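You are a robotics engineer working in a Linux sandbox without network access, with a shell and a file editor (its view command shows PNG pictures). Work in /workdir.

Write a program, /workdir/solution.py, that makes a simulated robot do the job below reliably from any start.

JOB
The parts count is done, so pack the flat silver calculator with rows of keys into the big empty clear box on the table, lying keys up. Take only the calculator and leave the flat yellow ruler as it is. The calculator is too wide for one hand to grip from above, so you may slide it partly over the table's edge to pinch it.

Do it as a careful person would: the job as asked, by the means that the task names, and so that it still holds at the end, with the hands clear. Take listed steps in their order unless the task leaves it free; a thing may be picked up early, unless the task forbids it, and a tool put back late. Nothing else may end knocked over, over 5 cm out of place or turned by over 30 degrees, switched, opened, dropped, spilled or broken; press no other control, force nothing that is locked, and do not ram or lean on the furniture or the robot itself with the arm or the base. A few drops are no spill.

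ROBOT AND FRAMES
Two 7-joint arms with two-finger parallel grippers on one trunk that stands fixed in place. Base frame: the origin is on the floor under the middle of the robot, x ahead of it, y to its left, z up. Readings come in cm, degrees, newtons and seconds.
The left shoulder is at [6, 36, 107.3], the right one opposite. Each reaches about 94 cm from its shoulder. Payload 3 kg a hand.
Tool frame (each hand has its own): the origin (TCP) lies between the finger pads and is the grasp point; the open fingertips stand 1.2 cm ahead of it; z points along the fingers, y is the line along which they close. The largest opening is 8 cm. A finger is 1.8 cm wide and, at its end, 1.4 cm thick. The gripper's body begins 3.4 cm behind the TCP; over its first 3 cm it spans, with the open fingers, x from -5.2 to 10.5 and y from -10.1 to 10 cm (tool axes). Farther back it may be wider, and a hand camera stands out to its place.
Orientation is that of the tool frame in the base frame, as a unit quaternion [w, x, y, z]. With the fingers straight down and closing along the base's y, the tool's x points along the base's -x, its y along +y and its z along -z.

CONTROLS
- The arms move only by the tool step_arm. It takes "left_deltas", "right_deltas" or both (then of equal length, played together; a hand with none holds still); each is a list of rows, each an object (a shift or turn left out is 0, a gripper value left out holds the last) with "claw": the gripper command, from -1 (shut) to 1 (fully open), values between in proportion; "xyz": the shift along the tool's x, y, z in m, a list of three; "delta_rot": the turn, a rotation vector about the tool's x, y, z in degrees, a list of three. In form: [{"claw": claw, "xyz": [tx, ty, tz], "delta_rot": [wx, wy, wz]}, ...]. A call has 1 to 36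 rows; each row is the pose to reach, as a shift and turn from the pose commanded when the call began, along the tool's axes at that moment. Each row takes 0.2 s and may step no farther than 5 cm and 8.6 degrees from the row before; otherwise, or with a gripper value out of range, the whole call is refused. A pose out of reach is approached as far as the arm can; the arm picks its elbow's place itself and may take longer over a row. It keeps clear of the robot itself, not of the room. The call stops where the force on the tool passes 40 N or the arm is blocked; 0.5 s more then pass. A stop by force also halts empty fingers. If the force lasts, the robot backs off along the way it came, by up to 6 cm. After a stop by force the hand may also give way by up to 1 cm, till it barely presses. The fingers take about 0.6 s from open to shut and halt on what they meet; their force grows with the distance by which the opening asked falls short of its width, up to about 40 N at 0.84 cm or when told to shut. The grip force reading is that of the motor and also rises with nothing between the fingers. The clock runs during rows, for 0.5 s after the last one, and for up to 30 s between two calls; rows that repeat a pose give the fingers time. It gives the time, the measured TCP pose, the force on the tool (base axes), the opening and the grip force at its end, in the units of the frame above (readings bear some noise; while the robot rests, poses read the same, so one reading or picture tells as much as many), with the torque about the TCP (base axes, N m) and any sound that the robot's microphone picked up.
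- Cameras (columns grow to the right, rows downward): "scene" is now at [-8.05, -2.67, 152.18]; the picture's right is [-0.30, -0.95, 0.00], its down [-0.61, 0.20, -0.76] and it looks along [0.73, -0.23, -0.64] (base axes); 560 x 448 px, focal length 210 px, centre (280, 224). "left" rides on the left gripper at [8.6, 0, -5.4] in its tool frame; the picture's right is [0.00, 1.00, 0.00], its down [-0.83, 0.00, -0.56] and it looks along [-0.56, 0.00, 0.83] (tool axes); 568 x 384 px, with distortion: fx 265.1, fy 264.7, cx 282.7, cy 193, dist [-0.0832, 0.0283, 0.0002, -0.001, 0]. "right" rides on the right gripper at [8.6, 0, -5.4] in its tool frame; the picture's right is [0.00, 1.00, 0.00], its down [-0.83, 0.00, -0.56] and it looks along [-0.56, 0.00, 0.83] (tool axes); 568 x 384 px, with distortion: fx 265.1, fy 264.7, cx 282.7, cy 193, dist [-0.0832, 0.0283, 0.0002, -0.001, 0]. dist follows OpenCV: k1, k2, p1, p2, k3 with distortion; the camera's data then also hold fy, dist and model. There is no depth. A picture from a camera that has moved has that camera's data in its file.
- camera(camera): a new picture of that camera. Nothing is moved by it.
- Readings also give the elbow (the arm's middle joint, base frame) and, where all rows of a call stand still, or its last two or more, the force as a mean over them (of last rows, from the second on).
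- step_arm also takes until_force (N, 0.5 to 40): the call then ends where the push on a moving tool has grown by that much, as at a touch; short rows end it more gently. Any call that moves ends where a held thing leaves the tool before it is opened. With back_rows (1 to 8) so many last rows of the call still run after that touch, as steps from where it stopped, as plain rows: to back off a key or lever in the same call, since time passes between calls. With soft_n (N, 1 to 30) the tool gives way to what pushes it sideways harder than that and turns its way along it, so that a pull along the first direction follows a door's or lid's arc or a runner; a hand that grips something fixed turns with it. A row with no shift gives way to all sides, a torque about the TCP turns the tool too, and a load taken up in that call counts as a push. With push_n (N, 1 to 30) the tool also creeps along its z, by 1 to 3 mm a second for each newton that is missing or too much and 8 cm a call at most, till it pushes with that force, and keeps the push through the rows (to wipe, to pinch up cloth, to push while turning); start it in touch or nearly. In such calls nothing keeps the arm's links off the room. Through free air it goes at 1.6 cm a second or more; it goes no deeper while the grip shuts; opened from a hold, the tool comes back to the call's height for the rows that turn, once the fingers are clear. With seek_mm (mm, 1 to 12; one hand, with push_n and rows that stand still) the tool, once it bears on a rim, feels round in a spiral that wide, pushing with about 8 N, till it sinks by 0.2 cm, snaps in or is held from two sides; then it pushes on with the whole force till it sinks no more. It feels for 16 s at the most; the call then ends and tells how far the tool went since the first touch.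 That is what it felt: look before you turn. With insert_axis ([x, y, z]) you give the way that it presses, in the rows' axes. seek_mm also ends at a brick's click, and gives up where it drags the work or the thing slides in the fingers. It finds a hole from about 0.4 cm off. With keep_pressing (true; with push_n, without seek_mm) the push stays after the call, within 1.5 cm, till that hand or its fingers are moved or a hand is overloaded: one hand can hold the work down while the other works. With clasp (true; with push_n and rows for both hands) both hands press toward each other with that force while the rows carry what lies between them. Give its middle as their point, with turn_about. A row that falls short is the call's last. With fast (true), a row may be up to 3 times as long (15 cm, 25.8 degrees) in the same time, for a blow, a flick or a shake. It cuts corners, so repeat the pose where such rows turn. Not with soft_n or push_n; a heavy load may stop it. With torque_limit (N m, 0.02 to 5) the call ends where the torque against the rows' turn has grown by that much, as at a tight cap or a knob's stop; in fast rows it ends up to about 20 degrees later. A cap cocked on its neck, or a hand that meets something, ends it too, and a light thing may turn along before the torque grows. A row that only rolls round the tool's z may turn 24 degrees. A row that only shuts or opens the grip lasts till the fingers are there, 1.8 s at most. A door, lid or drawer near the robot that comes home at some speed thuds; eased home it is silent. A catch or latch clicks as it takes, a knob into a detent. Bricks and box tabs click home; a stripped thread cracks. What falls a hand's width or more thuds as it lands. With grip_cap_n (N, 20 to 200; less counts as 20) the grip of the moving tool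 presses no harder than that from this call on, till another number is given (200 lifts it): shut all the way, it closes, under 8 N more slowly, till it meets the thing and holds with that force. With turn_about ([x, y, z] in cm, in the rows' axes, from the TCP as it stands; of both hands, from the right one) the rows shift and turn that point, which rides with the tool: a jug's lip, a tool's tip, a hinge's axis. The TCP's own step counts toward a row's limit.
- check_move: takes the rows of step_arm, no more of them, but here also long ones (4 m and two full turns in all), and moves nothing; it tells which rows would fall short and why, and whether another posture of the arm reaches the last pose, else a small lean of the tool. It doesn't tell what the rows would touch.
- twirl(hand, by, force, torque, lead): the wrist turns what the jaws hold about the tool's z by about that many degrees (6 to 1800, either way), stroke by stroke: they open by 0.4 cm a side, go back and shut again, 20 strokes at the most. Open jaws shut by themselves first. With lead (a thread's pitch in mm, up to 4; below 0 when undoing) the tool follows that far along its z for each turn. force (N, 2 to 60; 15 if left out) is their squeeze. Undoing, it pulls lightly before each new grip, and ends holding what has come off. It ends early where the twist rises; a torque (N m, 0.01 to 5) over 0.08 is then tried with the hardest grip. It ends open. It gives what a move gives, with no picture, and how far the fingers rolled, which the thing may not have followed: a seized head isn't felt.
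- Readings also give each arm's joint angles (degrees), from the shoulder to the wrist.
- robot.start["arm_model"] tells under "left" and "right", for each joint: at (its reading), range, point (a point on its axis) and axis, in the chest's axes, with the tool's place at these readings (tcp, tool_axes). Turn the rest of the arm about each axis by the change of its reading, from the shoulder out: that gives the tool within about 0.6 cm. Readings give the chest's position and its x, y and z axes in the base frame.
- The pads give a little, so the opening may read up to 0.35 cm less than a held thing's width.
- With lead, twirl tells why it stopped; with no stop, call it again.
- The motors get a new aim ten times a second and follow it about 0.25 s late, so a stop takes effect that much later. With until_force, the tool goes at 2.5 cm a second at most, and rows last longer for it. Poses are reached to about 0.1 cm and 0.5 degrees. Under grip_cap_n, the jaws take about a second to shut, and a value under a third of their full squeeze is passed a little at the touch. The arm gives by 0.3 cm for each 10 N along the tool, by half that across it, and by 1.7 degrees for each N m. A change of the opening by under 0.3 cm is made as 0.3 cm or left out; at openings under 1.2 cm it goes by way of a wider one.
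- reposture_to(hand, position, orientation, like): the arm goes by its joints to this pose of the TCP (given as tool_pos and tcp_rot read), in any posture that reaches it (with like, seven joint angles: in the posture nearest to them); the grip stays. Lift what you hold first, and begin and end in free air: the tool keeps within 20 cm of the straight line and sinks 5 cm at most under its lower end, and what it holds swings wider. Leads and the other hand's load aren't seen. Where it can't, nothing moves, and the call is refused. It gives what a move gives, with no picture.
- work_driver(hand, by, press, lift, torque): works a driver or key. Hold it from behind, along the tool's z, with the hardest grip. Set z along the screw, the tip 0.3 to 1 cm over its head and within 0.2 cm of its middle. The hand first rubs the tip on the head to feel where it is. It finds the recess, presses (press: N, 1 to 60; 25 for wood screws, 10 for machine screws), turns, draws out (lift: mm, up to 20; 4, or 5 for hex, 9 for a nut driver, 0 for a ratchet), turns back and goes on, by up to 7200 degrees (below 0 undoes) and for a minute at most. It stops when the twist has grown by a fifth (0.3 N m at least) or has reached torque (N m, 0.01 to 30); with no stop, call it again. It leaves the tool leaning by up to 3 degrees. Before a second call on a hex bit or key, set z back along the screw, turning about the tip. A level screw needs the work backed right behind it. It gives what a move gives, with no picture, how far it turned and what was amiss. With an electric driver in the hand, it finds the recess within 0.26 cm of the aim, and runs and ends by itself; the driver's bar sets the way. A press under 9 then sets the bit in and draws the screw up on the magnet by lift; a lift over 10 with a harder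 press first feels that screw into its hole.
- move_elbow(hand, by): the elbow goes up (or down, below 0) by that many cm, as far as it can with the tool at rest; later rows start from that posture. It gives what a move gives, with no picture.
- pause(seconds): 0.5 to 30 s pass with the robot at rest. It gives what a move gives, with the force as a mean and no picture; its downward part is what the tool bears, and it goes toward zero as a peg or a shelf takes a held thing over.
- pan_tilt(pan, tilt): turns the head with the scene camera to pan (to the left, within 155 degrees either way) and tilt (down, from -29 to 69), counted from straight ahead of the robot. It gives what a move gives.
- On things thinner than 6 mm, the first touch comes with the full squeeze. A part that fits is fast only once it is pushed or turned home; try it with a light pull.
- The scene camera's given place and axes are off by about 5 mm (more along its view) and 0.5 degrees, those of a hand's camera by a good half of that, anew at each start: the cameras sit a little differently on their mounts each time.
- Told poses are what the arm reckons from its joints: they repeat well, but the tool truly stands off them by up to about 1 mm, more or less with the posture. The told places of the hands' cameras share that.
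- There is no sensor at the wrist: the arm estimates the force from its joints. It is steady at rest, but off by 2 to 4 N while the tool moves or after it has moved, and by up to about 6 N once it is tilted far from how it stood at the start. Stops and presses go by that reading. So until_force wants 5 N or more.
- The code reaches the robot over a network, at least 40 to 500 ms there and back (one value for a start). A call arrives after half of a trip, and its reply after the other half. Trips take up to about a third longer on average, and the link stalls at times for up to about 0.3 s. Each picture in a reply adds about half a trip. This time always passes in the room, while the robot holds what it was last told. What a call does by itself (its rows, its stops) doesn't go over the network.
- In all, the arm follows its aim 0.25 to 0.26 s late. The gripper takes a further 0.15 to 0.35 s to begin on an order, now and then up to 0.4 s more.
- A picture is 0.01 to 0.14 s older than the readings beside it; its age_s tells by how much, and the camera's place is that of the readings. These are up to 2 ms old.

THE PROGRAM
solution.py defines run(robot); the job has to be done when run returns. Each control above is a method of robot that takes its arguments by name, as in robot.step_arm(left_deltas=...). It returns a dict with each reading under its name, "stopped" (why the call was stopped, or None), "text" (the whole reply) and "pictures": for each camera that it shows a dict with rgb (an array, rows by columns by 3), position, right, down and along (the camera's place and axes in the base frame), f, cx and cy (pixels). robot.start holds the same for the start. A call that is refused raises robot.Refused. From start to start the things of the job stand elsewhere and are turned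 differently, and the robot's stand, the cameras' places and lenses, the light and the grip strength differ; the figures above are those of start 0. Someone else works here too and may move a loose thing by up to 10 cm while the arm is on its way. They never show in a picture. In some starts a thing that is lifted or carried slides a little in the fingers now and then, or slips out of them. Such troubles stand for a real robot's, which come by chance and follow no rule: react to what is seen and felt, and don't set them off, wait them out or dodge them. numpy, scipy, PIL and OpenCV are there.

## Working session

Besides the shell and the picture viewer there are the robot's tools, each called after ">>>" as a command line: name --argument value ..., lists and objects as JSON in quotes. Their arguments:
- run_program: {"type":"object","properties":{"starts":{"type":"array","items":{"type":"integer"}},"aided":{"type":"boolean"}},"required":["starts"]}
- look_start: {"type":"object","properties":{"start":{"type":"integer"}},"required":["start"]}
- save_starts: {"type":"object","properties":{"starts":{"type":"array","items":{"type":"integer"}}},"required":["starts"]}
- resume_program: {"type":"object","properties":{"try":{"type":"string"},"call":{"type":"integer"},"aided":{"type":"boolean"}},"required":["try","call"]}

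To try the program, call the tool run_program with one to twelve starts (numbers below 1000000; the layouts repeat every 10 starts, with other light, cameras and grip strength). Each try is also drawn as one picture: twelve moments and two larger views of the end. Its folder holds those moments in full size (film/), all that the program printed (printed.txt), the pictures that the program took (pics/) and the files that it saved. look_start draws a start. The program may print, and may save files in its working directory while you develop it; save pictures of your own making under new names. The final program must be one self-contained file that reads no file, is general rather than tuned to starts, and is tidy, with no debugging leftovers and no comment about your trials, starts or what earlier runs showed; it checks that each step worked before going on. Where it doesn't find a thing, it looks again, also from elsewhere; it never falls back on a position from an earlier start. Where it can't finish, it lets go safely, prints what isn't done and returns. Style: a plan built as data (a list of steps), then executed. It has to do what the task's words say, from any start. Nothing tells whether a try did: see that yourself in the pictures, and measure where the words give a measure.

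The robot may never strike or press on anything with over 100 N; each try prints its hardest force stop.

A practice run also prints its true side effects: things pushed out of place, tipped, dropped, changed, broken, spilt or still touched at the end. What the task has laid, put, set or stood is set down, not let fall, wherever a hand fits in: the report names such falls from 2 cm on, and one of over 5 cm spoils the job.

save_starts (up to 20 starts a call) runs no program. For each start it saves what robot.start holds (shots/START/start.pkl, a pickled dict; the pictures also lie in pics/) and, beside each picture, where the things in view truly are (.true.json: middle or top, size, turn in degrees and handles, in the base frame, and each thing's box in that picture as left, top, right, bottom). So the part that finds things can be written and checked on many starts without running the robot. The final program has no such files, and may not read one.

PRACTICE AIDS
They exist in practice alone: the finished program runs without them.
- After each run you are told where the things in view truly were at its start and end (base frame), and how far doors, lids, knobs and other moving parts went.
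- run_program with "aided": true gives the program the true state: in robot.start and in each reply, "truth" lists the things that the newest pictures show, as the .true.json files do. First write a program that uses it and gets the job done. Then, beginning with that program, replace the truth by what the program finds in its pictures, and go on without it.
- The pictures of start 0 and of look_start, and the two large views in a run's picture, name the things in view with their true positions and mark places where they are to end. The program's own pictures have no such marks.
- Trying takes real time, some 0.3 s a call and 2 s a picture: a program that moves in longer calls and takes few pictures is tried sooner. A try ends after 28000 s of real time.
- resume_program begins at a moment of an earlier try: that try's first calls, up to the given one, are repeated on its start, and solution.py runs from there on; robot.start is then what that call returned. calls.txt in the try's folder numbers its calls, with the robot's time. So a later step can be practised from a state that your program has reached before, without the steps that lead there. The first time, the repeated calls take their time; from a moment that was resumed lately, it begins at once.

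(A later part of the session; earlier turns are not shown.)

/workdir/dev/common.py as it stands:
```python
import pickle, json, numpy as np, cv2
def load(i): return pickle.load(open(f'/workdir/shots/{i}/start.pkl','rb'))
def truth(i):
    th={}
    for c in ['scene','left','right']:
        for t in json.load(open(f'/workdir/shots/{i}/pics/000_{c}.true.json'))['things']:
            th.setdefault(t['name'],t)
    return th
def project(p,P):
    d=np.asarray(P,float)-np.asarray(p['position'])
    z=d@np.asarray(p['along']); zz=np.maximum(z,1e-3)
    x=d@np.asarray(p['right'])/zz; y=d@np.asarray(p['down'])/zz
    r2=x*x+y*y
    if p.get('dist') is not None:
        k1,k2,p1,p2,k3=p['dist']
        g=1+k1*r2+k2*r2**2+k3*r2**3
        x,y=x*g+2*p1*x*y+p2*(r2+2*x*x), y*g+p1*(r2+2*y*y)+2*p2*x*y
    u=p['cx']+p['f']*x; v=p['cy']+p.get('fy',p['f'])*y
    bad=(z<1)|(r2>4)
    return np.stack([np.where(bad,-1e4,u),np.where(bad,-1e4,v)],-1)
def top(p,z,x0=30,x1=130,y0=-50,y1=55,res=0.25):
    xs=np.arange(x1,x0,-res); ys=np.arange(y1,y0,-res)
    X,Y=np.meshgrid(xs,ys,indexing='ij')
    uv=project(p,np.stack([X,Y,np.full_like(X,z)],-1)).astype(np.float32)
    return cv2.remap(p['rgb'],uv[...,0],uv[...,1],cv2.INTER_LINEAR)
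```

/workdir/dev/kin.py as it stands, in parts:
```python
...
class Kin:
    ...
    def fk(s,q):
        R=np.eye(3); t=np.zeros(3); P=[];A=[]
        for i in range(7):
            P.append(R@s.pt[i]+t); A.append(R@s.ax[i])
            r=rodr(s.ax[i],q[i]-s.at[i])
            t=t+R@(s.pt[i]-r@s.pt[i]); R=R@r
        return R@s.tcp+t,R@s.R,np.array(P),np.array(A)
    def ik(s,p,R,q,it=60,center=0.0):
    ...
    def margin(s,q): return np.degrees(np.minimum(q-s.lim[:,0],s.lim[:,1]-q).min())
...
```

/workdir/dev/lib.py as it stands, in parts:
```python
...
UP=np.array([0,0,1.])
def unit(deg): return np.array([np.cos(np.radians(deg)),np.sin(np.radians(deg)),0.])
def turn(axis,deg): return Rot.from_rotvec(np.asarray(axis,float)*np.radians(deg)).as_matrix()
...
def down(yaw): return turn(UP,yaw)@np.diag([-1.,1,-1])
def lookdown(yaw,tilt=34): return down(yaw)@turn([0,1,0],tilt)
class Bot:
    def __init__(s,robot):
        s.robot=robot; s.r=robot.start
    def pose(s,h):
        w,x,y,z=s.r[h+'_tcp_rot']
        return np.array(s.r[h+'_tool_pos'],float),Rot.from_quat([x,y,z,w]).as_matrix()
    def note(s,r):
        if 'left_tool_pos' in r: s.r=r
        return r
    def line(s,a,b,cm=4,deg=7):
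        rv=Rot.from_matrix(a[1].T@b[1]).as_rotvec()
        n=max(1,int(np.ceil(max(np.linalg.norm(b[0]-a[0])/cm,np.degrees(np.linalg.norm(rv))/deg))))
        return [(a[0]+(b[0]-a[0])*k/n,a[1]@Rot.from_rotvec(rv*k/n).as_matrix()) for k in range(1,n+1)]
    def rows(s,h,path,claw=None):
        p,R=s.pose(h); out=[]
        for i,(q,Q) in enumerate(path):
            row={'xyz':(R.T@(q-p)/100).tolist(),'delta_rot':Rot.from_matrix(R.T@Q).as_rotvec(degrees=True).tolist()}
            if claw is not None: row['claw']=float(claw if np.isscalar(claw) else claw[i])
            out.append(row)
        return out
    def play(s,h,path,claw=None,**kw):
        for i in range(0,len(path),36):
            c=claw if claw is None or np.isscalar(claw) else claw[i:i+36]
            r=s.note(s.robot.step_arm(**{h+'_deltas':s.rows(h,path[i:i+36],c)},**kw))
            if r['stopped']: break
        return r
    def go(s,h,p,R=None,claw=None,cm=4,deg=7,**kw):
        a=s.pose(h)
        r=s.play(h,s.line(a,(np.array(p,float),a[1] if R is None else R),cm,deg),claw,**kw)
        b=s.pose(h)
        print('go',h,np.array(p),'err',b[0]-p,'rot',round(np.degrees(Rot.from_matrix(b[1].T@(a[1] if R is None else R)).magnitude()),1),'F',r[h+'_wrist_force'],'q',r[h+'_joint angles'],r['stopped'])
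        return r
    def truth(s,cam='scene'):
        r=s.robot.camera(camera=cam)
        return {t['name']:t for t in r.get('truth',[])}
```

View /workdir/runs/002_start1/film.png

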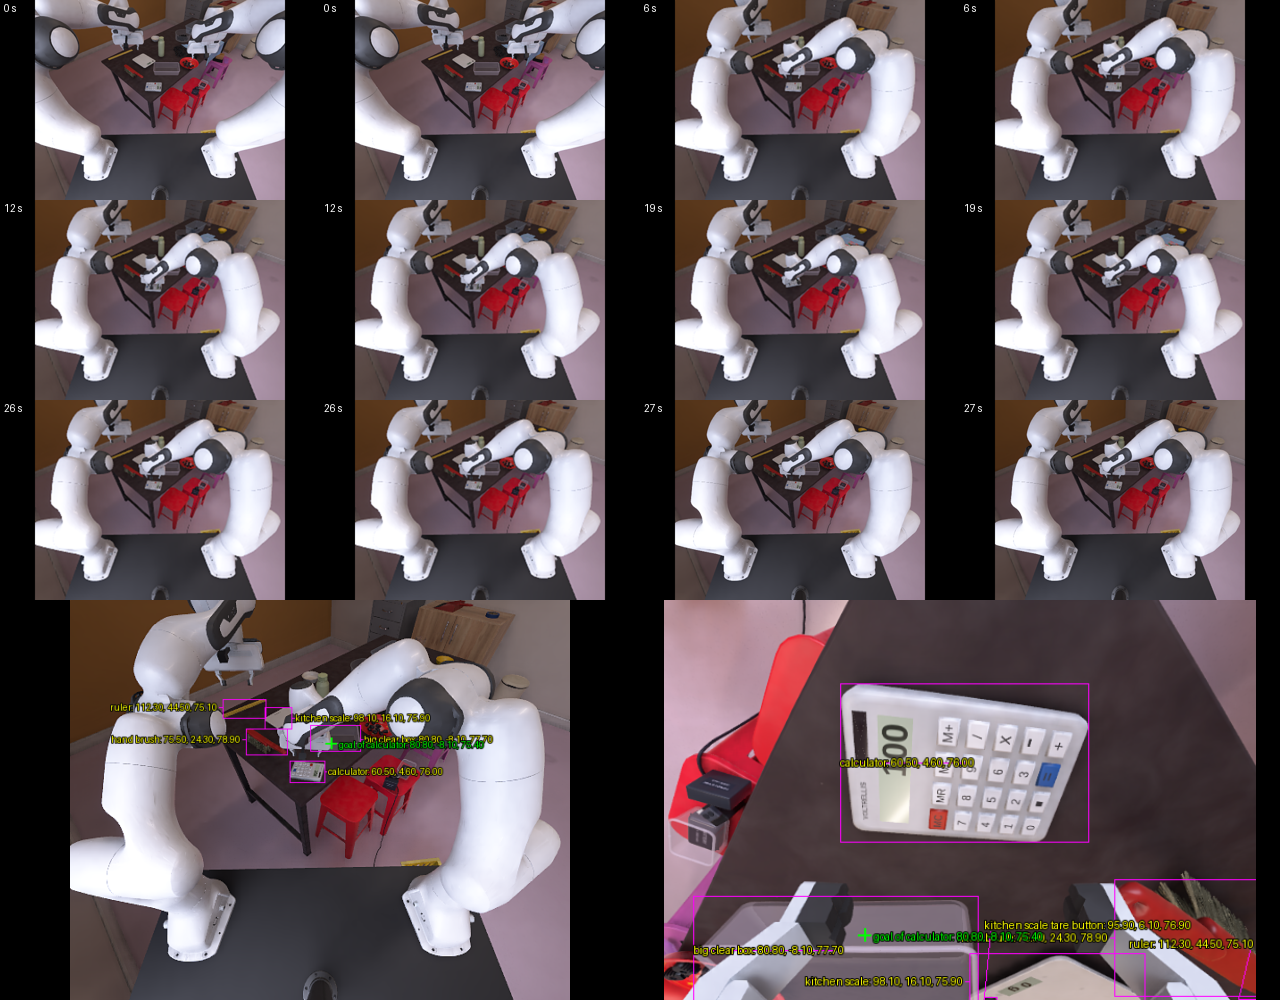

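```bash
cd /workdir/dev; sed -i "s/^        print('go'/        if s.verbose or r['stopped'] or np.linalg.norm(b[0]-p)>0.6: print('go'/; s/^class Bot:/class Bot:\n    verbose=False/; s/,r\['stopped'\])$/,(r['stopped'] or '')[:70])/" lib.py
cat > e2.py <<'E'
def run(robot):
    b=Bot(robot); h='left'
    b.go('right',[50,-40,105])
    def calc():
        t=b.truth('scene')['calculator']; return np.array(t['centre']),t['yaw']
    def test(name,off,rel,opening,N,ang,deg=3,**kw):
        c,yaw=calc()
        ax=unit(yaw+90)
        if ax[1]<0: ax=-ax
        R=down((yaw+rel+90)%180-90); p=c+ax*off
        b.go(h,[p[0],p[1],84],R,claw=opening/4-1)
        b.go(h,[p[0],p[1],79],R)
        b.go(h,[p[0],p[1],79],R)
        b.play(h,b.line(b.pose(h),(np.r_[p[:2],77],R),cm=0.3),until_force=5)
        p,_=b.pose(h)
        r=b.play(h,[(p,R)]*4,push_n=N,**kw)
        T=r[h+'_ft_torque']
        p,_=b.pose(h)
        r=b.play(h,b.line((p,R),(p,turn(UP,ang)@R),deg=deg),push_n=N,**kw)
        T2=r[h+'_ft_torque']; F=r[h+'_wrist_force']
        p2,R2=b.pose(h)
        b.go(h,p2+[0,0,3],cm=0.5)
        c2,yaw2=calc()
        want=p+turn(UP,ang)@(c-p)
        print(name,'asked',ang,'got',(yaw2-yaw+180)%360-180,'drift',(c2-want)[:2],'T',T,T2,'F',F,'z',p[2])
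    test('centre15',0,0,8,15,30)
    test('centre15',0,0,8,15,-30)
    test('centre25',0,0,8,25,-30)
    test('centre25',0,0,8,25,30)
    test('end12',-5.9,90,7,12,-30)
    test('end12',-5.9,90,7,12,30)
    test('end20',-5.9,90,7,20,-30)
    test('end20',-5.9,90,7,20,30)
    test('end12 fast',-5.9,90,7,12,-30,deg=7)
    test('end12 o6',-5.6,90,6,12,30)
    test('end8',-5.9,90,7,8,-30)
E
cat lib.py e2.py > ../solution.py
```

```text
(no output)
```

>>> run_program --starts '[9]' --aided true

```text
start 9: the program crashed; ended at 84 s after 61 calls; force stops 0; side effects: none; picture: runs/003_start9/film.png
truly, at the start (base frame, cm): calculator middle [56.8, 16.0, 76.0], turned -180.0 degrees; clear box top [82.7, 3.3, 75.4], turned 59.0 degrees; ruler middle [110.2, 47.9, 75.1], turned 128.0 degrees; big clear box middle [82.7, 3.3, 77.7], turned 59.0 degrees; finished cord lock middle [83.9, -27.2, 76.0], turned 143.0 degrees; cord lock button middle [84.4, -26.6, 76.0], slid to -0.0 (shut 0.0, open 0.4); cord lock button middle [85.8, -24.9, 76.0], slid to -0.0 (shut 0.0, open 0.4); finished cord lock middle [82.6, -30.3, 76.0], turned 114.0 degrees; finished cord lock middle [86.5, -24.6, 76.0], turned -63.0 degrees; hand brush middle [80.0, 36.2, 78.9], turned 45.0 degrees; finished cord lock middle [86.1, -29.1, 76.0], turned 120.0 degrees; cord lock button middle [84.5, -32.2, 76.0], slid to -0.0 (shut 0.0, open 0.4); finished cord lock middle [88.4, -26.4, 76.0], turned 131.0 degrees; finished cord lock middle [84.4, -33.0, 76.0], turned 171.0 degrees; finished cord lock middle [90.5, -23.8, 76.0], turned 57.0 degrees; red plate middle [88.4, -29.5, 76.1], turned -45.0 degrees
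truly, at the end (base frame, cm): calculator middle [57.0, 17.0, 76.0], turned -174.0 degrees; clear box top [82.7, 3.3, 75.4], turned 59.0 degrees; ruler middle [110.2, 47.9, 75.1], turned 128.0 degrees; big clear box middle [82.7, 3.3, 77.7], turned 59.0 degrees; hand brush middle [80.0, 36.2, 78.9], turned 45.0 degrees; kitchen scale tare button middle [101.1, 18.4, 76.9], slid to -0.0 (shut 0.0, open 0.2); finished cord lock middle [82.6, -30.3, 76.0], turned 114.0 degrees
truly, parts that move: cord lock button slides from 0 (shut) to 4 (open) mm: -0 at the start, -0 to -0 on the way, -0 at the end; kitchen scale tare button slides from 0 (shut) to 2 (open) mm: -0 at the start, -0 to -0 on the way, -0 at the end
o left [58.69 16.21 81.05] err [-0.39  0.04 -0.8 ] rot 1.5 F [-1.1, -1.6, 0.1] q [12.6, 28.7, 7.7, 123.5, -9.0, 29.7, 12.8] 
centre15 asked -30 got -12.0 drift [-1.64 -0.06] T [-0.77, -0.36, -0.07] [-0.6, -0.06, 0.17] F [2.6, -1.4, 15.0] z 77.99
go left [57.1  16.02 81.02] err [-0.35  0.14 -1.25] rot 2.5 F [0.7, -1.2, -1.4] q [11.2, 27.8, 9.5, 126.4, -13.2, 27.7, 4.9] 
centre25 asked -30 got -11.0 drift [-1.56  0.23] T [-1.3, -0.2, -0.19] [-1.18, 0.35, 0.18] F [1.5, -2.2, 23.2] z 77.9
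go left [55.52 16.32 81.03] err [-0.29  0.11 -1.24] rot 2.8 F [-0.6, -1.0, -0.9] q [23.5, 25.7, -1.6, 130.0, -3.2, 25.2, 47.1] 
centre25 asked 30 got 14.0 drift [1.63 0.29] T [-1.41, 0.37, -0.17] [-1.16, -0.38, -0.35] F [-3.4, -2.5, 24.3] z 77.91
go left [57.69 10.78 81.18] err [-0.25  0.16 -0.69] rot 0.3 F [-0.9, -2.2, 0.9] q [-0.3, 32.6, 25.1, 120.7, -26.2, 31.9, -69.8] 
end12 asked -30 got -30.0 drift [-0.04  0.12] T [0.0, -0.14, -0.03] [-0.11, 0.07, 0.09] F [-2.2, 0.2, 12.3] z 78.18
go left [57.54 11.05 81.15] err [-0.15  0.08 -0.64] rot 0.5 F [0.2, 2.1, -0.6] q [45.9, 30.9, -19.0, 121.5, 18.7, 30.4, 109.1] 
end12 asked 30 got 30.0 drift [0.23 0.09] T [-0.18, -0.01, -0.11] [-0.45, 0.25, -0.02] F [-0.2, 2.5, 14.0] z 78.15
go left [57.62 11.13 84.  ] err [-0.17 -0.1  -2.66] rot 138.5 F [0.6, -0.8, 1.2] q [95.5, 81.7, -79.3, 115.4, 86.7, 77.1, 118.9] 
go left [57.62 11.13 79.  ] err [-0.17 -0.05  2.32] rot 138.3 F [0.6, -0.8, 1.3] q [95.4, 81.6, -79.3, 115.4, 86.7, 77.0, 118.9] 
go left [57.62 11.13 79.  ] err [-0.17 -0.05  2.32] rot 138.3 F [0.7, -0.9, 1.2] q [95.4, 81.6, -79.3, 115.4, 86.7, 77.0, 118.9] 
Traceback (most recent call last):
  File "solution.py", line 81, in run
    test('end20',-5.9,90,7,20,-30)
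    ~~~~^^^^^^^^^^^^^^^^^^^^^^^^^^
  File "solution.py", line 65, in test
    r=b.play(h,[(p,R)]*4,push_n=N,**kw)
  File "solution.py", line 38, in play
    r=s.note(s.robot.step_arm(**{h+'_deltas':s.rows(h,path[i:i+36],c)},**kw))
             ~~~~~~~~~~~~~~~~^^^^^^^^^^^^^^^^^^^^^^^^^^^^^^^^^^^^^^^^^^^^^^^
Refused: row 1 steps farther than a row can; nothing moved
```

```bash
cd /workdir/dev; cat > lib2.py <<'E'
CAM_AT=np.array([8.6,0,-5.4])
CAM_AXES=np.array([[0,1,0],[-0.829,0,-0.559],[-0.559,0,0.829]]).T
def view_pose(eye,target,heading):
    along=np.array(target,float)-eye; along/=np.linalg.norm(along)
    right=np.cross(-unit(heading),along); right/=np.linalg.norm(right)
    R=np.c_[right,np.cross(along,right),along]@CAM_AXES.T
    R=Rot.from_matrix(R).as_matrix()
    return np.array(eye)-R@CAM_AT,R
def best_q(k,p,R,q0,n=6):
    rng=np.random.default_rng(0); b=None
    for i in range(n):
        q=q0.copy()
        if i: q[6]=np.radians([-150,-50,50][i%3])
        if i>2: q[:6]+=rng.normal(size=6)*0.4
        q=k.ik(np.array(p,float),R,np.clip(q,k.lim[:,0],k.lim[:,1]),center=0.5)
        if q is not None and k.fk(q)[2][3][2]>105:
            c=min(k.margin(q),30)-0.05*np.degrees(np.abs(q-q0)).sum()
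            if b is None or c>b[0]: b=(c,q)
    return None if b is None else b[1]
def repost(b,K,h,p,R,q=None):
    if q is None: q=best_q(K[h],p,R,np.radians(b.r[h+'_joint angles']))
    x,y,z,w=Rot.from_matrix(R).as_quat()
    r=b.note(b.robot.reposture_to(hand=h,position=[float(v) for v in p],orientation=[w,x,y,z],like=np.degrees(q).tolist()))
    print('repost',h,np.array(p),np.degrees(q).round(),'->',r[h+'_joint angles'],b.pose(h)[0]-p,r['time_s'],r['stopped'])
E
cat > e3.py <<'E'
def run(robot):
    b=Bot(robot); K={h:Kin(robot.start,h) for h in('left','right')}
    T={t['name']:t for t in robot.start['truth']}
    c=np.array(T['calculator']['centre']); bx=np.array(T['clear box']['top'])
    for h,o,s in(('left','right',1),('right','left',-1)):
        repost(b,K,o,[42,-48*s,108],down(0))
        hd=-70 if h=='left' else 0
        eye=np.array([64,4,128.])
        repost(b,K,h,*view_pose(eye,[68,6,75] if h=='left' else [60,2,75],hd))
        robot.camera(camera=h)
        for t in(c,bx):
            eye=t+[0,0,34]
            b.go(h,*view_pose(eye,t-unit(hd)*5,hd))
            robot.camera(camera=h)
    repost(b,K,'right',[42,-48,108],down(0))
    robot.pan_tilt(pan=0,tilt=45)
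    robot.camera(camera='scene')
E
cat lib.py kin.py lib2.py e3.py > ../solution.py
```

```text
(no output)
```

>>> run_program --starts '[0,1]' --aided true

```text
start 0: the program ran to its end; ended at 34 s after 17 calls; force stops 0; side effects: none; picture: runs/004_start0/film.png
truly, at the start (base frame, cm): calculator middle [69.9, -4.1, 76.0], turned 57.0 degrees; clear box top [85.8, -11.7, 75.4], turned 45.0 degrees; ruler middle [115.5, 27.1, 75.1], turned -52.0 degrees; hand brush middle [76.0, 18.0, 78.9], turned 45.0 degrees; big clear box middle [85.8, -11.7, 77.7], turned 45.0 degrees; finished cord lock middle [93.2, -33.8, 76.0], turned 114.0 degrees
truly, at the end (base frame, cm): calculator middle [69.9, -4.1, 76.0], turned 57.0 degrees; clear box top [85.8, -11.7, 75.4], turned 45.0 degrees; ruler middle [115.5, 27.1, 75.1], turned -52.0 degrees
truly, parts that move: kitchen scale tare button slides from 0 (shut) to 2 (open) mm: -0 at the start, -0 to -0 on the way, -0 at the end; cord lock button slides from 0 (shut) to 4 (open) mm: -0 at the start, -0 to -0 on the way, -0 at the end
repost right [ 42 -48 108] [ -4. -31. -13. 147.  -8.  64. -12.] -> [-4.7, -31.2, -12.6, 147.3, -7.2, 63.4, -12.4] [-0.04  0.02  0.01] 1.9 None
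repost left [ 63.29   8.21 118.79] [ 15.  -0.   7. 111.  30.  47. 114.] -> [14.2, -0.2, 7.4, 110.4, 30.1, 47.3, 114.1] [ 0.04  0.01 -0.02] 5.2 None
go left [ 83.95  -6.61 100.81] err [-3.14  1.33  0.11] rot 0.2 F [2.2, -2.4, 0.0] q [45.2, 69.3, -58.1, 39.7, 75.1, 74.1, 118.6] 
repost left [ 42  48 108] [  90.   63. -123.  143.   48.   86.  -60.] -> [90.3, 62.2, -123.9, 143.1, 47.7, 85.8, -59.6] [ 0.   -0.02  0.  ] 16.1 None
repost right [ 59.2    3.66 119.06] [  50.    6.   -9.  101.  -24.   54. -129.] -> [47.3, 6.2, -6.6, 100.8, -24.8, 53.6, -128.3] [ 0.01 -0.   -0.05] 20.7 None
repost right [ 42 -48 108] [ -1. -31. -16. 147.  -9.  64. -11.] -> [-1.8, -31.4, -15.3, 147.1, -8.7, 63.8, -11.0] [-0.03  0.02 -0.05] 31.8 None

start 1: the program ran to its end; ended at 32 s after 17 calls; force stops 0; side effects: none; picture: runs/004_start1/film.png
truly, at the start (base frame, cm): calculator middle [59.0, 4.7, 76.0], turned 175.0 degrees; clear box top [80.8, -8.1, 75.4], turned 88.0 degrees; ruler middle [112.3, 44.5, 75.1], turned 128.0 degrees; hand brush middle [74.8, 23.9, 78.9], turned 45.0 degrees; finished cord lock middle [86.1, -33.9, 76.0], turned 114.0 degrees; finished cord lock middle [87.4, -30.8, 76.0], turned 143.0 degrees; cord lock button middle [87.9, -30.2, 76.0], slid to -0.0 (shut 0.0, open 0.4); cord lock button middle [88.0, -35.8, 76.0], slid to -0.0 (shut 0.0, open 0.4); finished cord lock middle [87.9, -36.5, 76.0], turned 171.0 degrees; cord lock button middle [89.3, -28.5, 76.0], slid to -0.0 (shut 0.0, open 0.4); finished cord lock middle [89.6, -32.7, 76.0], turned 120.0 degrees; finished cord lock middle [90.0, -28.1, 76.0], turned -63.0 degrees; big clear box middle [80.8, -8.1, 77.7], turned 88.0 degrees; cord lock button middle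 [90.3, -32.3, 76.0], slid to -0.0 (shut 0.0, open 0.4); finished cord lock middle [92.0, -29.9, 76.0], turned 131.0 degrees; red plate middle [91.9, -33.1, 76.1], turned -45.0 degrees
truly, at the end (base frame, cm): calculator middle [59.0, 4.7, 76.0], turned 175.0 degrees; clear box top [80.8, -8.1, 75.4], turned 88.0 degrees; ruler middle [112.3, 44.5, 75.1], turned 128.0 degrees
truly, parts that move: cord lock button slides from 0 (shut) to 4 (open) mm: -0 at the start, -0 to -0 on the way, -0 at the end; kitchen scale tare button slides from 0 (shut) to 2 (open) mm: -0 at the start, -0 to -0 on the way, -0 at the end
repost right [ 42 -48 108] [ -4. -31. -14. 147.  -8.  64. -12.] -> [-4.5, -31.2, -12.7, 147.3, -7.3, 63.3, -12.0] [-0.03  0.    0.01] 1.9 None
repost left [ 63.29   8.21 118.79] [ 13.  -0.   8. 111.  30.  47. 114.] -> [15.7, -0.4, 6.1, 110.6, 29.8, 47.0, 114.1] [-0.04  0.03  0.02] 5.4 None
repost left [ 42  48 108] [ 25. -39. -38. 146. -25.  68.   3.] -> [23.7, -38.6, -37.4, 146.2, -24.3, 67.9, 2.5] [-0.02 -0.01 -0.02] 15.4 None
repost right [ 59.2    3.66 119.06] [  50.    6.   -9.  101.  -24.   54. -129.] -> [48.2, 6.3, -7.6, 100.6, -24.6, 53.8, -128.3] [0.01 0.07 0.02] 19.4 None
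repost right [ 42 -48 108] [  6. -33. -22. 147. -13.  64.  -7.] -> [5.8, -32.8, -22.1, 147.1, -13.1, 64.2, -7.4] [ 0.02 -0.01 -0.01] 29.9 None
```

```bash
cd /workdir/dev; cat > mont.py <<'E'
import sys,glob,cv2,numpy as np
# mont.py out cols scale files...
out,cols,sc=sys.argv[1],int(sys.argv[2]),float(sys.argv[3])
ims=[]
for f in sys.argv[4:]:
    im=cv2.imread(f); im=cv2.resize(im,None,fx=sc,fy=sc,interpolation=cv2.INTER_AREA if sc<1 else cv2.INTER_CUBIC)
    cv2.putText(im,'/'.join(f.split('/')[-3::2])[-28:],(3,12),0,0.4,(0,255,255)); ims.append(im)
H=max(i.shape[0] for i in ims);W=max(i.shape[1] for i in ims)
ims=[np.pad(i,((0,H-i.shape[0]),(0,W-i.shape[1]),(0,0))) for i in ims]
while len(ims)%cols: ims.append(np.zeros_like(ims[0]))
cv2.imwrite(out,np.vstack([np.hstack(ims[i:i+cols]) for i in range(0,len(ims),cols)]))
E
ls ../runs/004_start1/pics/*.png; python3 mont.py m.png 3 1 $(ls ../runs/004_start1/pics/*.png | grep -v 000_ | head -6)
```

```text
../runs/004_start1/pics/000_left.png
../runs/004_start1/pics/000_right.png
../runs/004_start1/pics/000_scene.png
../runs/004_start1/pics/004_left.png
../runs/004_start1/pics/006_left.png
../runs/004_start1/pics/009_left.png
../runs/004_start1/pics/013_right.png
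../runs/004_start1/pics/015_right.png
../runs/004_start1/pics/018_right.png
../runs/004_start1/pics/022_scene.png
```

View /workdir/dev/m.png

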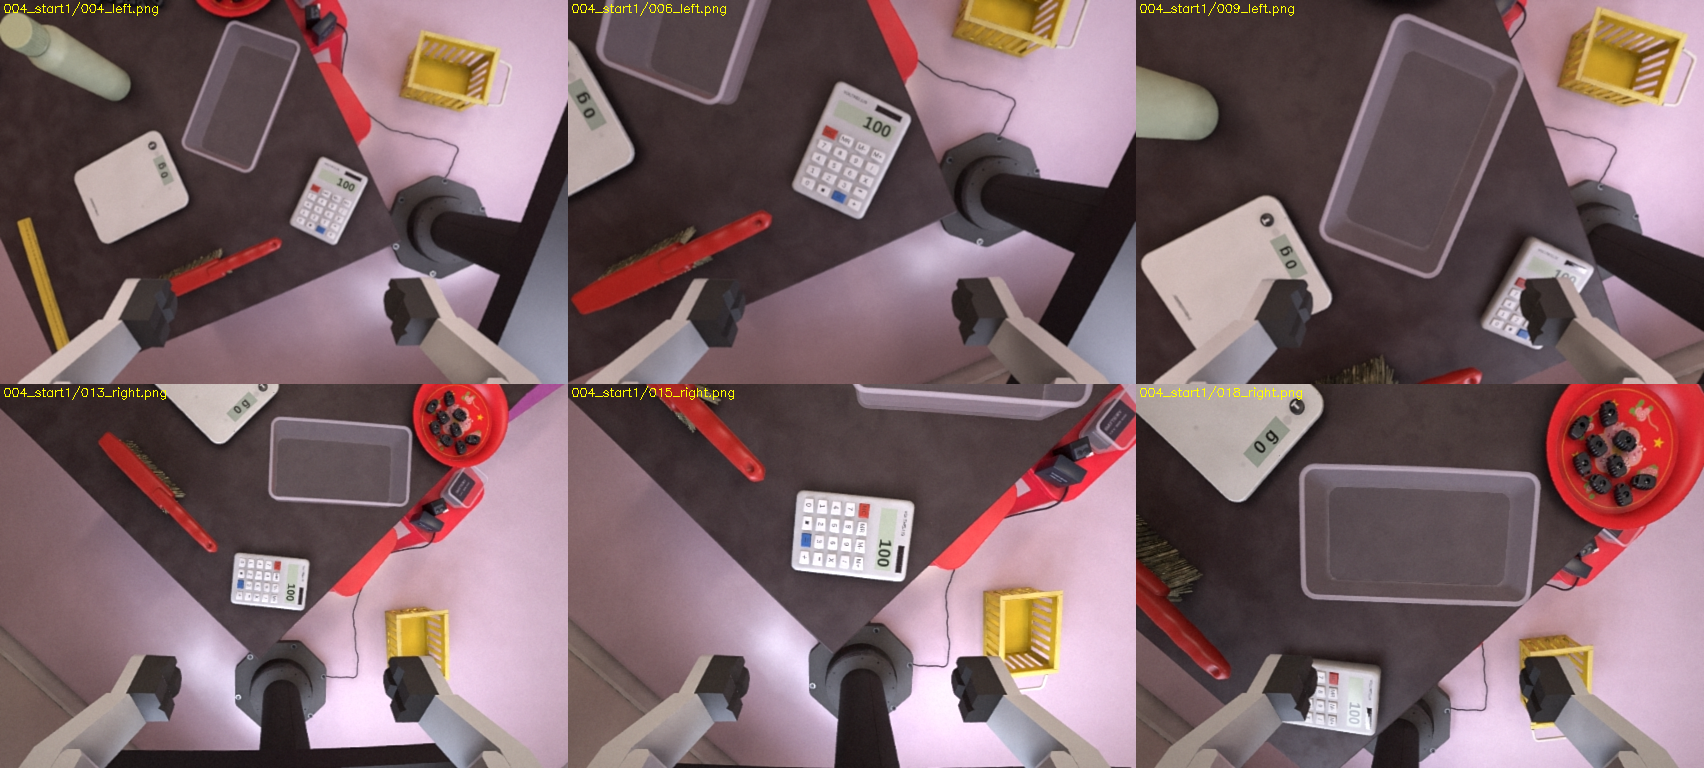

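```bash
cd /workdir/dev; cat >> common.py <<'E'
def loadpic(f):
    p=json.load(open(f.replace('.png','.json'))); p['rgb']=cv2.imread(f)[:,:,::-1].copy()
    for k in('position','right','down','along'): p[k]=np.array(p[k])
    return p
E
cat > face.py <<'E'
from common import *
ims=[]
for f,c,yaw in[('../runs/004_start1/pics/015_right.png',(59,4.7),175),('../runs/004_start0/pics/014_right.png',(69.9,-4.1),57),('../runs/004_start1/pics/006_left.png',(59,4.7),175)]:
    import glob,os
    if not os.path.exists(f): f=sorted(glob.glob(os.path.dirname(f)+'/0*_right.png'))[2]
    p=loadpic(f); res=0.03
    X,Y=np.meshgrid(np.arange(-6,6,res),np.arange(8.5,-8.5,-res))
    a=np.radians(yaw); P=np.stack([c[0]+X*np.cos(a)-Y*np.sin(a),c[1]+X*np.sin(a)+Y*np.cos(a),X*0+76.8],-1)
    uv=project(p,P).astype(np.float32); im=cv2.remap(p['rgb'],uv[...,0],uv[...,1],cv2.INTER_CUBIC)
    for x in range(-5,6): cv2.line(im,(int((x+6)/res),0),(int((x+6)/res),14),(0,255,0))
    for y in range(-8,9): cv2.line(im,(0,int((8.5-y)/res)),(14,int((8.5-y)/res)),(0,255,0)); cv2.putText(im,str(y),(14,int((8.5-y)/res)+4),0,0.35,(0,255,0))
    cv2.rectangle(im,(int(1/res),int(1.25/res)),(int(11/res),int(15.75/res)),(255,0,255))
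    ims.append(im)
cv2.imwrite('m.png',np.hstack(ims)[:,:,::-1])
E
python3 face.py
```

```text
(no output)
```

View /workdir/dev/m.png

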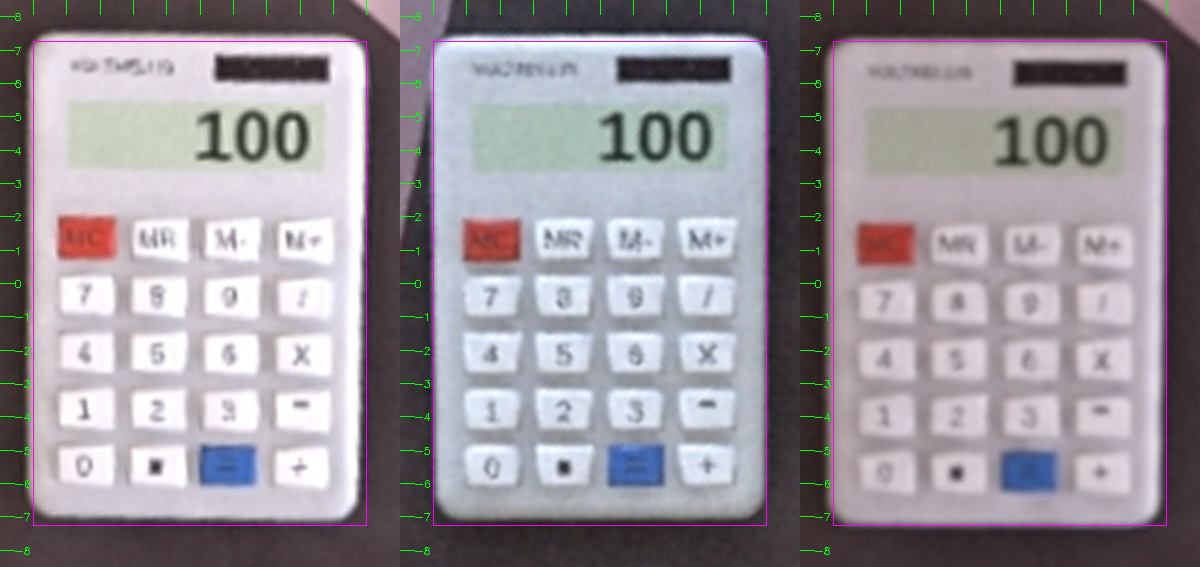

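```bash
cd /workdir/dev; cat > p0_head.py <<'E'
"""Pack the calculator into the clear box, keys up.

One hand slides the calculator partly over the table's edge, pinches the free
end, stands the far end on the box's floor and lowers the near end on its lower
finger. Lengths are in cm and angles in degrees, in the robot's base frame.
"""
from dataclasses import dataclass
from itertools import product

import cv2
import numpy as np
from scipy.ndimage import gaussian_filter1d
from scipy.spatial.transform import Rotation

# The things of the job.
TABLE_Z = 75.0                      # first guess, corrected by touch
LENGTH, WIDTH, THICK = 14.5, 10.0, 2.0
BOX_OUTER = np.array([12.5, 7.0])   # half sizes
BOX_INNER = np.array([11.7, 6.2])
BOX_FLOOR, BOX_RIM = 0.4, 5.5       # above the table

# The hand, in its tool frame.
TIP = 1.2                           # fingertips ahead of the TCP
PALM = 3.4                          # body behind the TCP
HAND_CAMERA_AT = np.array([8.6, 0.0, -5.4])
HAND_CAMERA_AXES = np.array([[0, 1, 0], [-0.829, 0, -0.559], [-0.559, 0, 0.829]]).T

UP = np.array([0.0, 0.0, 1.0])
SIDE = {"left": 1, "right": -1}


# ---------------------------------------------------------------- geometry

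def unit(heading):
    return np.array([np.cos(np.radians(heading)), np.sin(np.radians(heading)), 0.0])


def wrap(angle, period=360):
    return (angle + period / 2) % period - period / 2


def spin(axis, angle):
    """Rotation matrix about a unit axis."""
    x, y, z = axis
    k = np.array([[0, -z, y], [z, 0, -x], [-y, x, 0]])
    return np.eye(3) + np.sin(np.radians(angle)) * k + (1 - np.cos(np.radians(angle))) * k @ k


def rotvec(matrix):
    return Rotation.from_matrix(matrix).as_rotvec(degrees=True)


def at_height(point, z):
    return np.array([point[0], point[1], z])


def rectangle(half, corner=0.0, step=0.5):
    """Points along the straight parts of a rectangle's sides, and their outward normals."""
    points, normals = [], []
    for axis, sign in product((0, 1), (1, -1)):
        span = half[1 - axis] - corner
        for along in np.linspace(-span, span, int(2 * span / step) + 1):
            point, normal = np.zeros(3), np.zeros(3)
            point[axis], point[1 - axis], normal[axis] = sign * half[axis], along, sign
            points.append(point)
            normals.append(normal)
    return np.array(points), np.array(normals)


@dataclass
class Place:
    """A frame on the table: its origin and the heading of its x axis."""
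    x: float
    y: float
    heading: float

    def point(self, local):
        return np.asarray(local, float) @ spin(UP, self.heading).T + [self.x, self.y, 0.0]

    def local(self, point):
        return (np.asarray(point, float) - [self.x, self.y, 0.0]) @ spin(UP, self.heading)

    def facing(self, heading):
        """The same oblong, counted from the end that points nearest to this heading."""
        return Place(self.x, self.y, heading + wrap(self.heading - heading, 180))

    def distance(self, other):
        return float(np.hypot(self.x - other.x, self.y - other.y))

    def depth(self, points):
        """For the table's corner: how far points lie inside both edges."""
        return self.local(points)[..., :2].min(axis=-1)

E
cat > p1_vision.py <<'E'

# ------------------------------------------------------------------ vision

class Shot:
    """A picture that can be read at points of the room; the hand's own fingers are masked."""

    def __init__(self, picture, opening=None):
        self.rgb = picture["rgb"].astype(np.float32)
        self.eye = np.asarray(picture["position"], float)
        self.axes = np.array([picture[name] for name in ("right", "down", "along")], float).T
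        self.focal = np.array([picture["f"], picture.get("fy", picture["f"])])
        self.centre = np.array([picture["cx"], picture["cy"]])
        self.lens = picture.get("dist", np.zeros(5))
        self.clear = np.ones(self.rgb.shape[:2], np.float32)
        if opening is not None:
            self._mask_fingers(opening / 2)

    def _mask_fingers(self, gap):
        profile = [(-0.25, TIP + 0.3), (1.8, TIP + 0.3), (3.0, -2.0), (3.0, -PALM), (-0.25, -PALM)]
        for sign in (1, -1):
            corners = np.array([(x, sign * (gap + y), z) for x in (-1.3, 1.3) for y, z in profile])
            pixels = self._pixels((corners - HAND_CAMERA_AT) @ HAND_CAMERA_AXES)
            cv2.fillConvexPoly(self.clear, cv2.convexHull(pixels.astype(np.int32)), 0.0)

    def _pixels(self, rays):
        depth = np.maximum(rays[..., 2], 1e-3)
        x, y = rays[..., 0] / depth, rays[..., 1] / depth
        r2 = np.minimum(x * x + y * y, 4.0)
        k1, k2, p1, p2, k3 = self.lens
        gain = 1 + r2 * (k1 + r2 * (k2 + r2 * k3))
        bent = np.stack([x * gain + 2 * p1 * x * y + p2 * (r2 + 2 * x * x),
                         y * gain + 2 * p2 * x * y + p1 * (r2 + 2 * y * y)], axis=-1)
        return np.clip(bent * self.focal + self.centre, -1e4, 1e4).astype(np.float32)

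    def read(self, points):
        """Colours at a two-dimensional array of points, and which of them are in view."""
        pixels = self._pixels((points - self.eye) @ self.axes)
        colours = cv2.remap(self.rgb, pixels, None, cv2.INTER_LINEAR)
        return colours, cv2.remap(self.clear, pixels, None, cv2.INTER_LINEAR) > 0.99


def grid(place, radius, z, cell):
    """A square of points at height z; its rows run along the place's x axis, its columns along y."""
    ticks = np.arange(-radius, radius + cell / 2, cell)
    x, y = np.meshgrid(ticks, ticks, indexing="ij")
    return place.point(np.stack([x, y, np.full_like(x, z)], axis=-1))


def fall(profile, step):
    """How steeply the brightness drops along each profile."""
    return -gaussian_filter1d(profile.mean(axis=2), 0.12 / step, axis=1, order=1) / step


def change(profile, step):
    """How steeply the colour changes along each profile."""
    return np.linalg.norm(gaussian_filter1d(profile, 0.15 / step, axis=1, order=1), axis=2) / step


def ridge(profile, step):
    """How far each sample stands out as a narrow bright line."""
    return -gaussian_filter1d(profile.mean(axis=2), 0.3 / step, axis=1, order=2) / step ** 2


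def fit_outline(shot, outline, guess, response, spans, step=0.04):
    """Move an outline, given as a function of three numbers, onto the picture's edges.

    Returns the numbers and, for each point of the outline, whether it was in
    view and whether it lies on an edge.
    """
    guess = np.array(guess, float)
    for span in spans:
        points, normals = outline(*guess)
        offsets = np.arange(-span - 0.6, span + 0.6, step)
        colours, visible = shot.read(points[:, None] + offsets[:, None] * normals[:, None])
        near = np.abs(offsets) <= span
        strength = response(colours, step)[:, near]
        seen = visible.all(axis=1)
        if seen.sum() < 12:
            return guess, seen, np.zeros_like(seen)
        shift, peak = offsets[near][strength.argmax(axis=1)], strength.max(axis=1)
        trust = seen * np.clip(peak / max(np.median(peak[seen]), 1e-6), 0, 1) ** 2
        slopes = np.stack([((outline(*(guess + 0.01 * way))[0] - points) * normals).sum(axis=1) / 0.01
                           for way in np.eye(3)], axis=1).clip(-3, 3)
        move = np.zeros(3)
        for scale in (span, span / 2, 0.2, 0.15):
            weight = trust / (1 + ((shift - slopes @ move) / scale) ** 2) ** 2
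            normal = slopes.T @ (weight[:, None] * slopes) + np.diag([0.05, 0.05, 0.001])
            move = np.linalg.solve(normal, slopes.T @ (weight * shift))
        guess += move
    return guess, seen, (trust > 0.1) & (np.abs(shift - slopes @ move) < 0.25)


def calculator_face(cell, border):
    """A drawing of the calculator from above, its display toward the last rows."""
    fine = 0.05
    along, across = np.meshgrid(*[np.arange(-n * cell / 2, n * cell / 2 - fine / 2, fine) + fine / 2
                                  for n in (2 * round((size / 2 + border) / cell) + 1
                                            for size in (LENGTH, WIDTH))], indexing="ij")
    patches = [(0, 0, LENGTH, WIDTH, (185, 185, 188)), (4.3, 0, 2.0, 7.7, (160, 175, 150)),
               (6.33, -2.25, 0.75, 3.4, (40, 35, 40))]
    colours = {(0, 0): (160, 55, 45), (4, 2): (60, 95, 165)}
    patches += [(1.18 - 1.7 * row, 3.25 - 2.17 * column, 1.25, 1.65,
                 colours.get((row, column), (200, 200, 203))) for row in range(5) for column in range(4)]
    face = np.full(along.shape + (3,), 65, np.float32)
    for x, y, length, width, colour in patches:
        face[(np.abs(along - x) < length / 2) & (np.abs(across - y) < width / 2)] = colour
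    return cv2.resize(face, None, fx=fine / cell, fy=fine / cell, interpolation=cv2.INTER_AREA)


def fit_calculator(shot, guess, table_z, spans=(0.9, 0.5, 0.3)):
    """Refine the calculator's place by its silhouette; None if the picture doesn't bear it out."""
    sides, ways = rectangle((LENGTH / 2, WIDTH / 2), corner=1.2)

    def outline(x, y, heading):
        points, normals = Place(x, y, heading).point(sides), ways @ spin(UP, heading).T
        side_shows = ((shot.eye - points) * normals).sum(axis=1) > 0
        points[:, 2] = table_z + np.where(side_shows, 0.25, THICK - 0.35)
        return points, normals

    found, seen, good = fit_outline(shot, outline, (guess.x, guess.y, guess.heading), fall, spans)
    on_ends, on_sides = (good[ways[:, axis] != 0].sum() for axis in (0, 1))
    if on_ends < 5 or on_sides < 14 or good.sum() < 0.45 * seen.sum():
        return None
    return Place(*found)


def find_calculator(shot, around, radius, table_z, cell=0.25):
    """Search for the calculator's face; the heading found points to its display."""
    framed, inner = calculator_face(cell, 0.75), calculator_face(cell, -0.5)
    inset = (np.array(framed.shape[:2]) - inner.shape[:2]) // 2
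    best, guess = 0.0, None
    for heading in range(0, 180, 5):
        points = grid(Place(around.x, around.y, heading), radius + 8, table_z + THICK - 0.2, cell)
        view, _ = shot.read(points)
        for half_turn, order in ((0, 1), (180, -1)):
            whole, face = (cv2.matchTemplate(view, np.ascontiguousarray(part[::order, ::order]),
                                             cv2.TM_CCOEFF_NORMED) for part in (framed, inner))
            face = face[inset[0]:-inset[0], inset[1]:-inset[1]]
            score = np.minimum(whole, face + 0.15) + 0.25 * (whole + face)
            row, column = np.unravel_index(score.argmax(), score.shape)
            if score[row, column] > best:
                middle = points[row + framed.shape[0] // 2, column + framed.shape[1] // 2]
                best, guess = score[row, column], Place(middle[0], middle[1], heading + half_turn)
    DEBUG['calc'] = best
    return fit_calculator(shot, guess, table_z) if best > 0.8 else None


def fit_box(shot, guess, table_z, spans=(1.0, 0.6, 0.4)):
    """Refine the box's place by its rim; None if the picture doesn't bear it out."""
    sides, ways = rectangle(BOX_OUTER - 0.35, corner=1.8)
    sides[:, 2] = table_z + BOX_RIM - 0.1

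    def outline(x, y, heading):
        return Place(x, y, heading).point(sides), ways @ spin(UP, heading).T

    found, seen, good = fit_outline(shot, outline, (guess.x, guess.y, guess.heading), ridge, spans)
    on_ends, on_sides = (good[ways[:, axis] != 0].sum() for axis in (0, 1))
    DEBUG['boxfit'] = (on_ends, on_sides, seen.sum())
    if on_ends < 8 or on_sides < 20 or good.sum() < 0.55 * seen.sum():
        return None
    return Place(*found)


def find_box(shot, around, radius, table_z, cell=0.25):
    """Search for four thin bright lines that have the size of the box's rim."""
    half = np.round((BOX_OUTER - 0.35) / cell).astype(int)
    best, guess = 0.0, None
    for heading in range(0, 180, 3):
        points = grid(Place(around.x, around.y, heading), radius + 13, table_z + BOX_RIM - 0.1, cell)
        view, visible = shot.read(points)
        light = cv2.GaussianBlur(np.log(view.mean(axis=2) + 10), (0, 0), 0.8)
        sides = []
        for axis in (0, 1):
            beside = np.maximum(np.roll(light, 4, axis), np.roll(light, -4, axis))
            line = np.clip((light - beside) / 0.1, 0, 1) * visible
            wide, long = [3, 3], [1, 1]
            wide[axis], long[axis] = 1, 2 * (half[1 - axis] - 5) + 1
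            line = cv2.blur(cv2.dilate(line, np.ones(wide[::-1], np.uint8)), tuple(long))
            sides += [np.roll(line, sign * half[axis], axis) for sign in (1, -1)]
        score = (0.75 * np.mean(sides, axis=0) + 0.25 * np.min(sides, axis=0))
        score = score[half[0]:-half[0], half[0]:-half[0]]
        row, column = np.unravel_index(score.argmax(), score.shape)
        if score[row, column] > best:
            middle = points[row + half[0], column + half[0]]
            best, guess = score[row, column], Place(middle[0], middle[1], heading)
    DEBUG['box'] = best
    return fit_box(shot, guess, table_z) if best > 0.55 else None


def table_colour(shot, calculator, table_z):
    """The colour of the bare top: the darker part of what lies round the calculator."""
    colours, visible = shot.read(grid(calculator, 16, table_z, 0.5))
    colours = colours[visible]
    light = colours.mean(axis=1)
    return np.median(colours[light <= np.percentile(light, 45)], axis=0)


def looks_bare(colours, colour):
    ratio = np.log((cv2.blur(colours, (3, 3)) + 8) / (colour + 8))
    light = ratio.mean(axis=2)
    return (np.abs(light) < 0.42) & (np.abs(ratio - light[..., None]).max(axis=2) < 0.12)


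def fit_table(shot, guess, table_z, spans=(2.0, 1.0, 0.5)):
    """Refine the table's corner by its two edges; None if the picture doesn't bear it out."""
    along = np.arange(2.0, 45.0, 0.5)[:, None]
    edges = np.vstack([along * [1, 0, 0], along * [0, 1, 0]]) + table_z * UP
    ways = np.repeat([[0.0, -1, 0], [-1, 0, 0]], len(along), axis=0)

    def outline(x, y, heading):
        return Place(x, y, heading).point(edges), ways @ spin(UP, heading).T

    found, _, good = fit_outline(shot, outline, (guess.x, guess.y, guess.heading), change, spans)
    DEBUG['tablefit'] = good.reshape(2, -1).sum(axis=1)
    return Place(*found) if good.reshape(2, -1).sum(axis=1).min() >= 20 else None


def find_table(shot, calculator, table_z, cell=0.5):
    """The corner nearest the robot: the top fills the first quadrant of the frame found."""
    colour = table_colour(shot, calculator, table_z)
    best, guess = 0.0, None
    for heading in np.arange(-90.0, 0.1, 1.5):
        points = grid(Place(calculator.x, calculator.y, heading), 40, table_z, cell)
        view, visible = shot.read(points)
        votes = (looks_bare(view, colour) - 0.45) * visible
        quadrant = votes[::-1, ::-1].cumsum(axis=0).cumsum(axis=1)[::-1, ::-1]
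        quadrant = quadrant[:len(votes) // 2, :len(votes) // 2]
        row, column = np.unravel_index(quadrant.argmax(), quadrant.shape)
        share = quadrant[row, column] / max(np.clip(votes, 0, None).sum(), 1.0)
        if share > best:
            best, guess = share, Place(*points[row, column, :2], heading)
    return fit_table(shot, guess, table_z) if guess else None

E
cat > tv.py <<'E'
import sys,glob,time,re
from common import *
DEBUG={}
exec(open('p0_head.py').read()+open('p1_vision.py').read())
def check(p,th,name,hand=True,table=False):
    sh=Shot(p,8 if hand else None); o=name; t0=time.time()
    c=find_calculator(sh,Place(66,3,0),32,75); t=th['calculator']
    o+=' calc %.2f '%DEBUG['calc']+('None' if c is None else '%.2f %.2f %.1f'%(c.x-t['centre'][0],c.y-t['centre'][1],wrap(c.heading-t['yaw']-90)))
    DEBUG['boxfit']=None
    b=find_box(sh,Place(75,0,0),28,75); t=th['clear box']
    o+=' | box %.2f %s '%(DEBUG['box'],DEBUG['boxfit'] and tuple(map(int,DEBUG['boxfit'])))+('None' if b is None else '%.2f %.2f %.1f'%(b.x-t['top'][0],b.y-t['top'][1],wrap(b.heading-t['yaw'],180)))
    if c and table:
        k=find_table(sh,c,75); o+=' | table %s '%DEBUG.get('tablefit')+('None' if k is None else '%.2f %.2f %.1f'%(k.x,k.y,k.heading))
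    print(o,'%.1fs'%(time.time()-t0))
if __name__=='__main__':
    for d in sys.argv[1:]:
        if d.isdigit():
            for cam in('left','right','scene'): check(load(int(d))['pictures'][cam],truth(int(d)),d+cam,cam!='scene')
        else:
            i=int(d.rstrip('/').split('start')[-1])%10
            for f in sorted(glob.glob(d+'/pics/*.png'))[3:]: check(loadpic(f),truth(i),f[-14:],'scene' not in f,True)
E
python3 tv.py ../runs/004_start0 ../runs/004_start1 0 4 6 8
```

```text
s/004_left.png calc 1.30 -0.00 -0.23 -0.2 | box 0.78 (20, 42, 124) None | table [77 73] 49.85 6.92 -45.5 2.7s
s/006_left.png calc 1.27 -0.03 -0.16 -0.4 | box 0.50 None None | table [64 61] 49.92 6.94 -45.5 3.1s
s/009_left.png calc 1.24 -0.12 -0.07 -0.3 | box 0.77 (22, 42, 124) None | table [27 15] None 3.4s
/013_right.png calc 1.27 -0.17 0.00 0.2 | box 0.57 (20, 42, 107) -0.49 -0.23 0.0 | table [75 86] 49.54 7.02 -45.0 3.5s
/016_right.png calc 1.21 -0.20 0.10 0.1 | box 0.39 None None | table [79 53] 49.55 7.12 -45.1 3.5s
/018_right.png calc 1.11 -0.43 0.22 0.6 | box 0.65 (28, 42, 124) 0.60 0.07 -0.0 | table [32 21] 62.94 5.06 -57.8 3.9s
/022_scene.png calc 0.89 0.48 0.79 -0.1 | box 0.87 (22, 42, 124) None | table [24 13] None 3.8s
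s/004_left.png calc 1.39 0.16 -0.06 -0.5 | box 1.00 (19, 25, 124) None | table [78 80] 42.73 7.02 -44.9 3.9s
s/006_left.png calc 1.37 0.14 -0.05 -0.5 | box 0.32 None None | table [46 55] 42.65 7.07 -44.9 4.0s
s/009_left.png calc 0.84 -10.16 -18.58 -138.3 | box 0.99 (20, 42, 124) None | table [24 12] None 3.8s
/013_right.png calc 1.38 0.18 -0.17 -1.0 | box 1.00 (20, 42, 124) None | table [78 85] 42.76 7.06 -45.3 3.9s
/015_right.png calc 1.35 0.12 -0.22 -0.8 | box 0.35 None None | table [79 85] 42.66 7.04 -45.3 3.9s
/018_right.png calc 0.85 -5.96 -20.40 178.2 | box 1.00 (20, 42, 124) None | table [25 18] None 4.0s
/022_scene.png calc 1.09 1.18 -0.34 0.3 | box 1.00 (22, 37, 124) None | table [79 83] 42.21 6.71 -45.3 3.9s
0left calc 0.85 -0.62 -0.04 0.8 | box 0.38 None None 3.7s
0right calc 1.24 -0.16 -0.12 -1.8 | box 0.49 None None 3.6s
0scene calc 0.91 0.43 0.55 -0.6 | box 0.88 (22, 42, 124) None 3.6s
4left calc 1.22 -0.55 0.26 -0.3 | box 0.37 None None 3.5s
4right calc 1.27 -0.27 -0.30 0.4 | box 0.48 None None 3.6s
4scene calc 1.17 0.85 0.57 1.1 | box 0.92 (29, 42, 124) 1.23 0.27 -0.0 3.5s
6left calc 1.09 -0.71 0.03 -0.6 | box 0.50 None None 3.5s
6right calc 1.18 -0.26 0.22 -0.3 | box 0.61 (20, 36, 96) -0.43 -0.16 -2.0 3.7s
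6scene calc 1.05 -0.46 0.44 -0.5 | box 0.94 (20, 43, 124) None 3.5s
8left calc 1.13 -0.00 -0.14 -2.6 | box 0.35 None None 3.4s
8right calc 1.27 0.09 -0.18 1.6 | box 0.65 (20, 42, 88) -0.31 -0.21 -0.4 3.5s
8scene calc 1.10 0.54 0.68 0.0 | box 1.00 (20, 42, 124) None 3.6s
```

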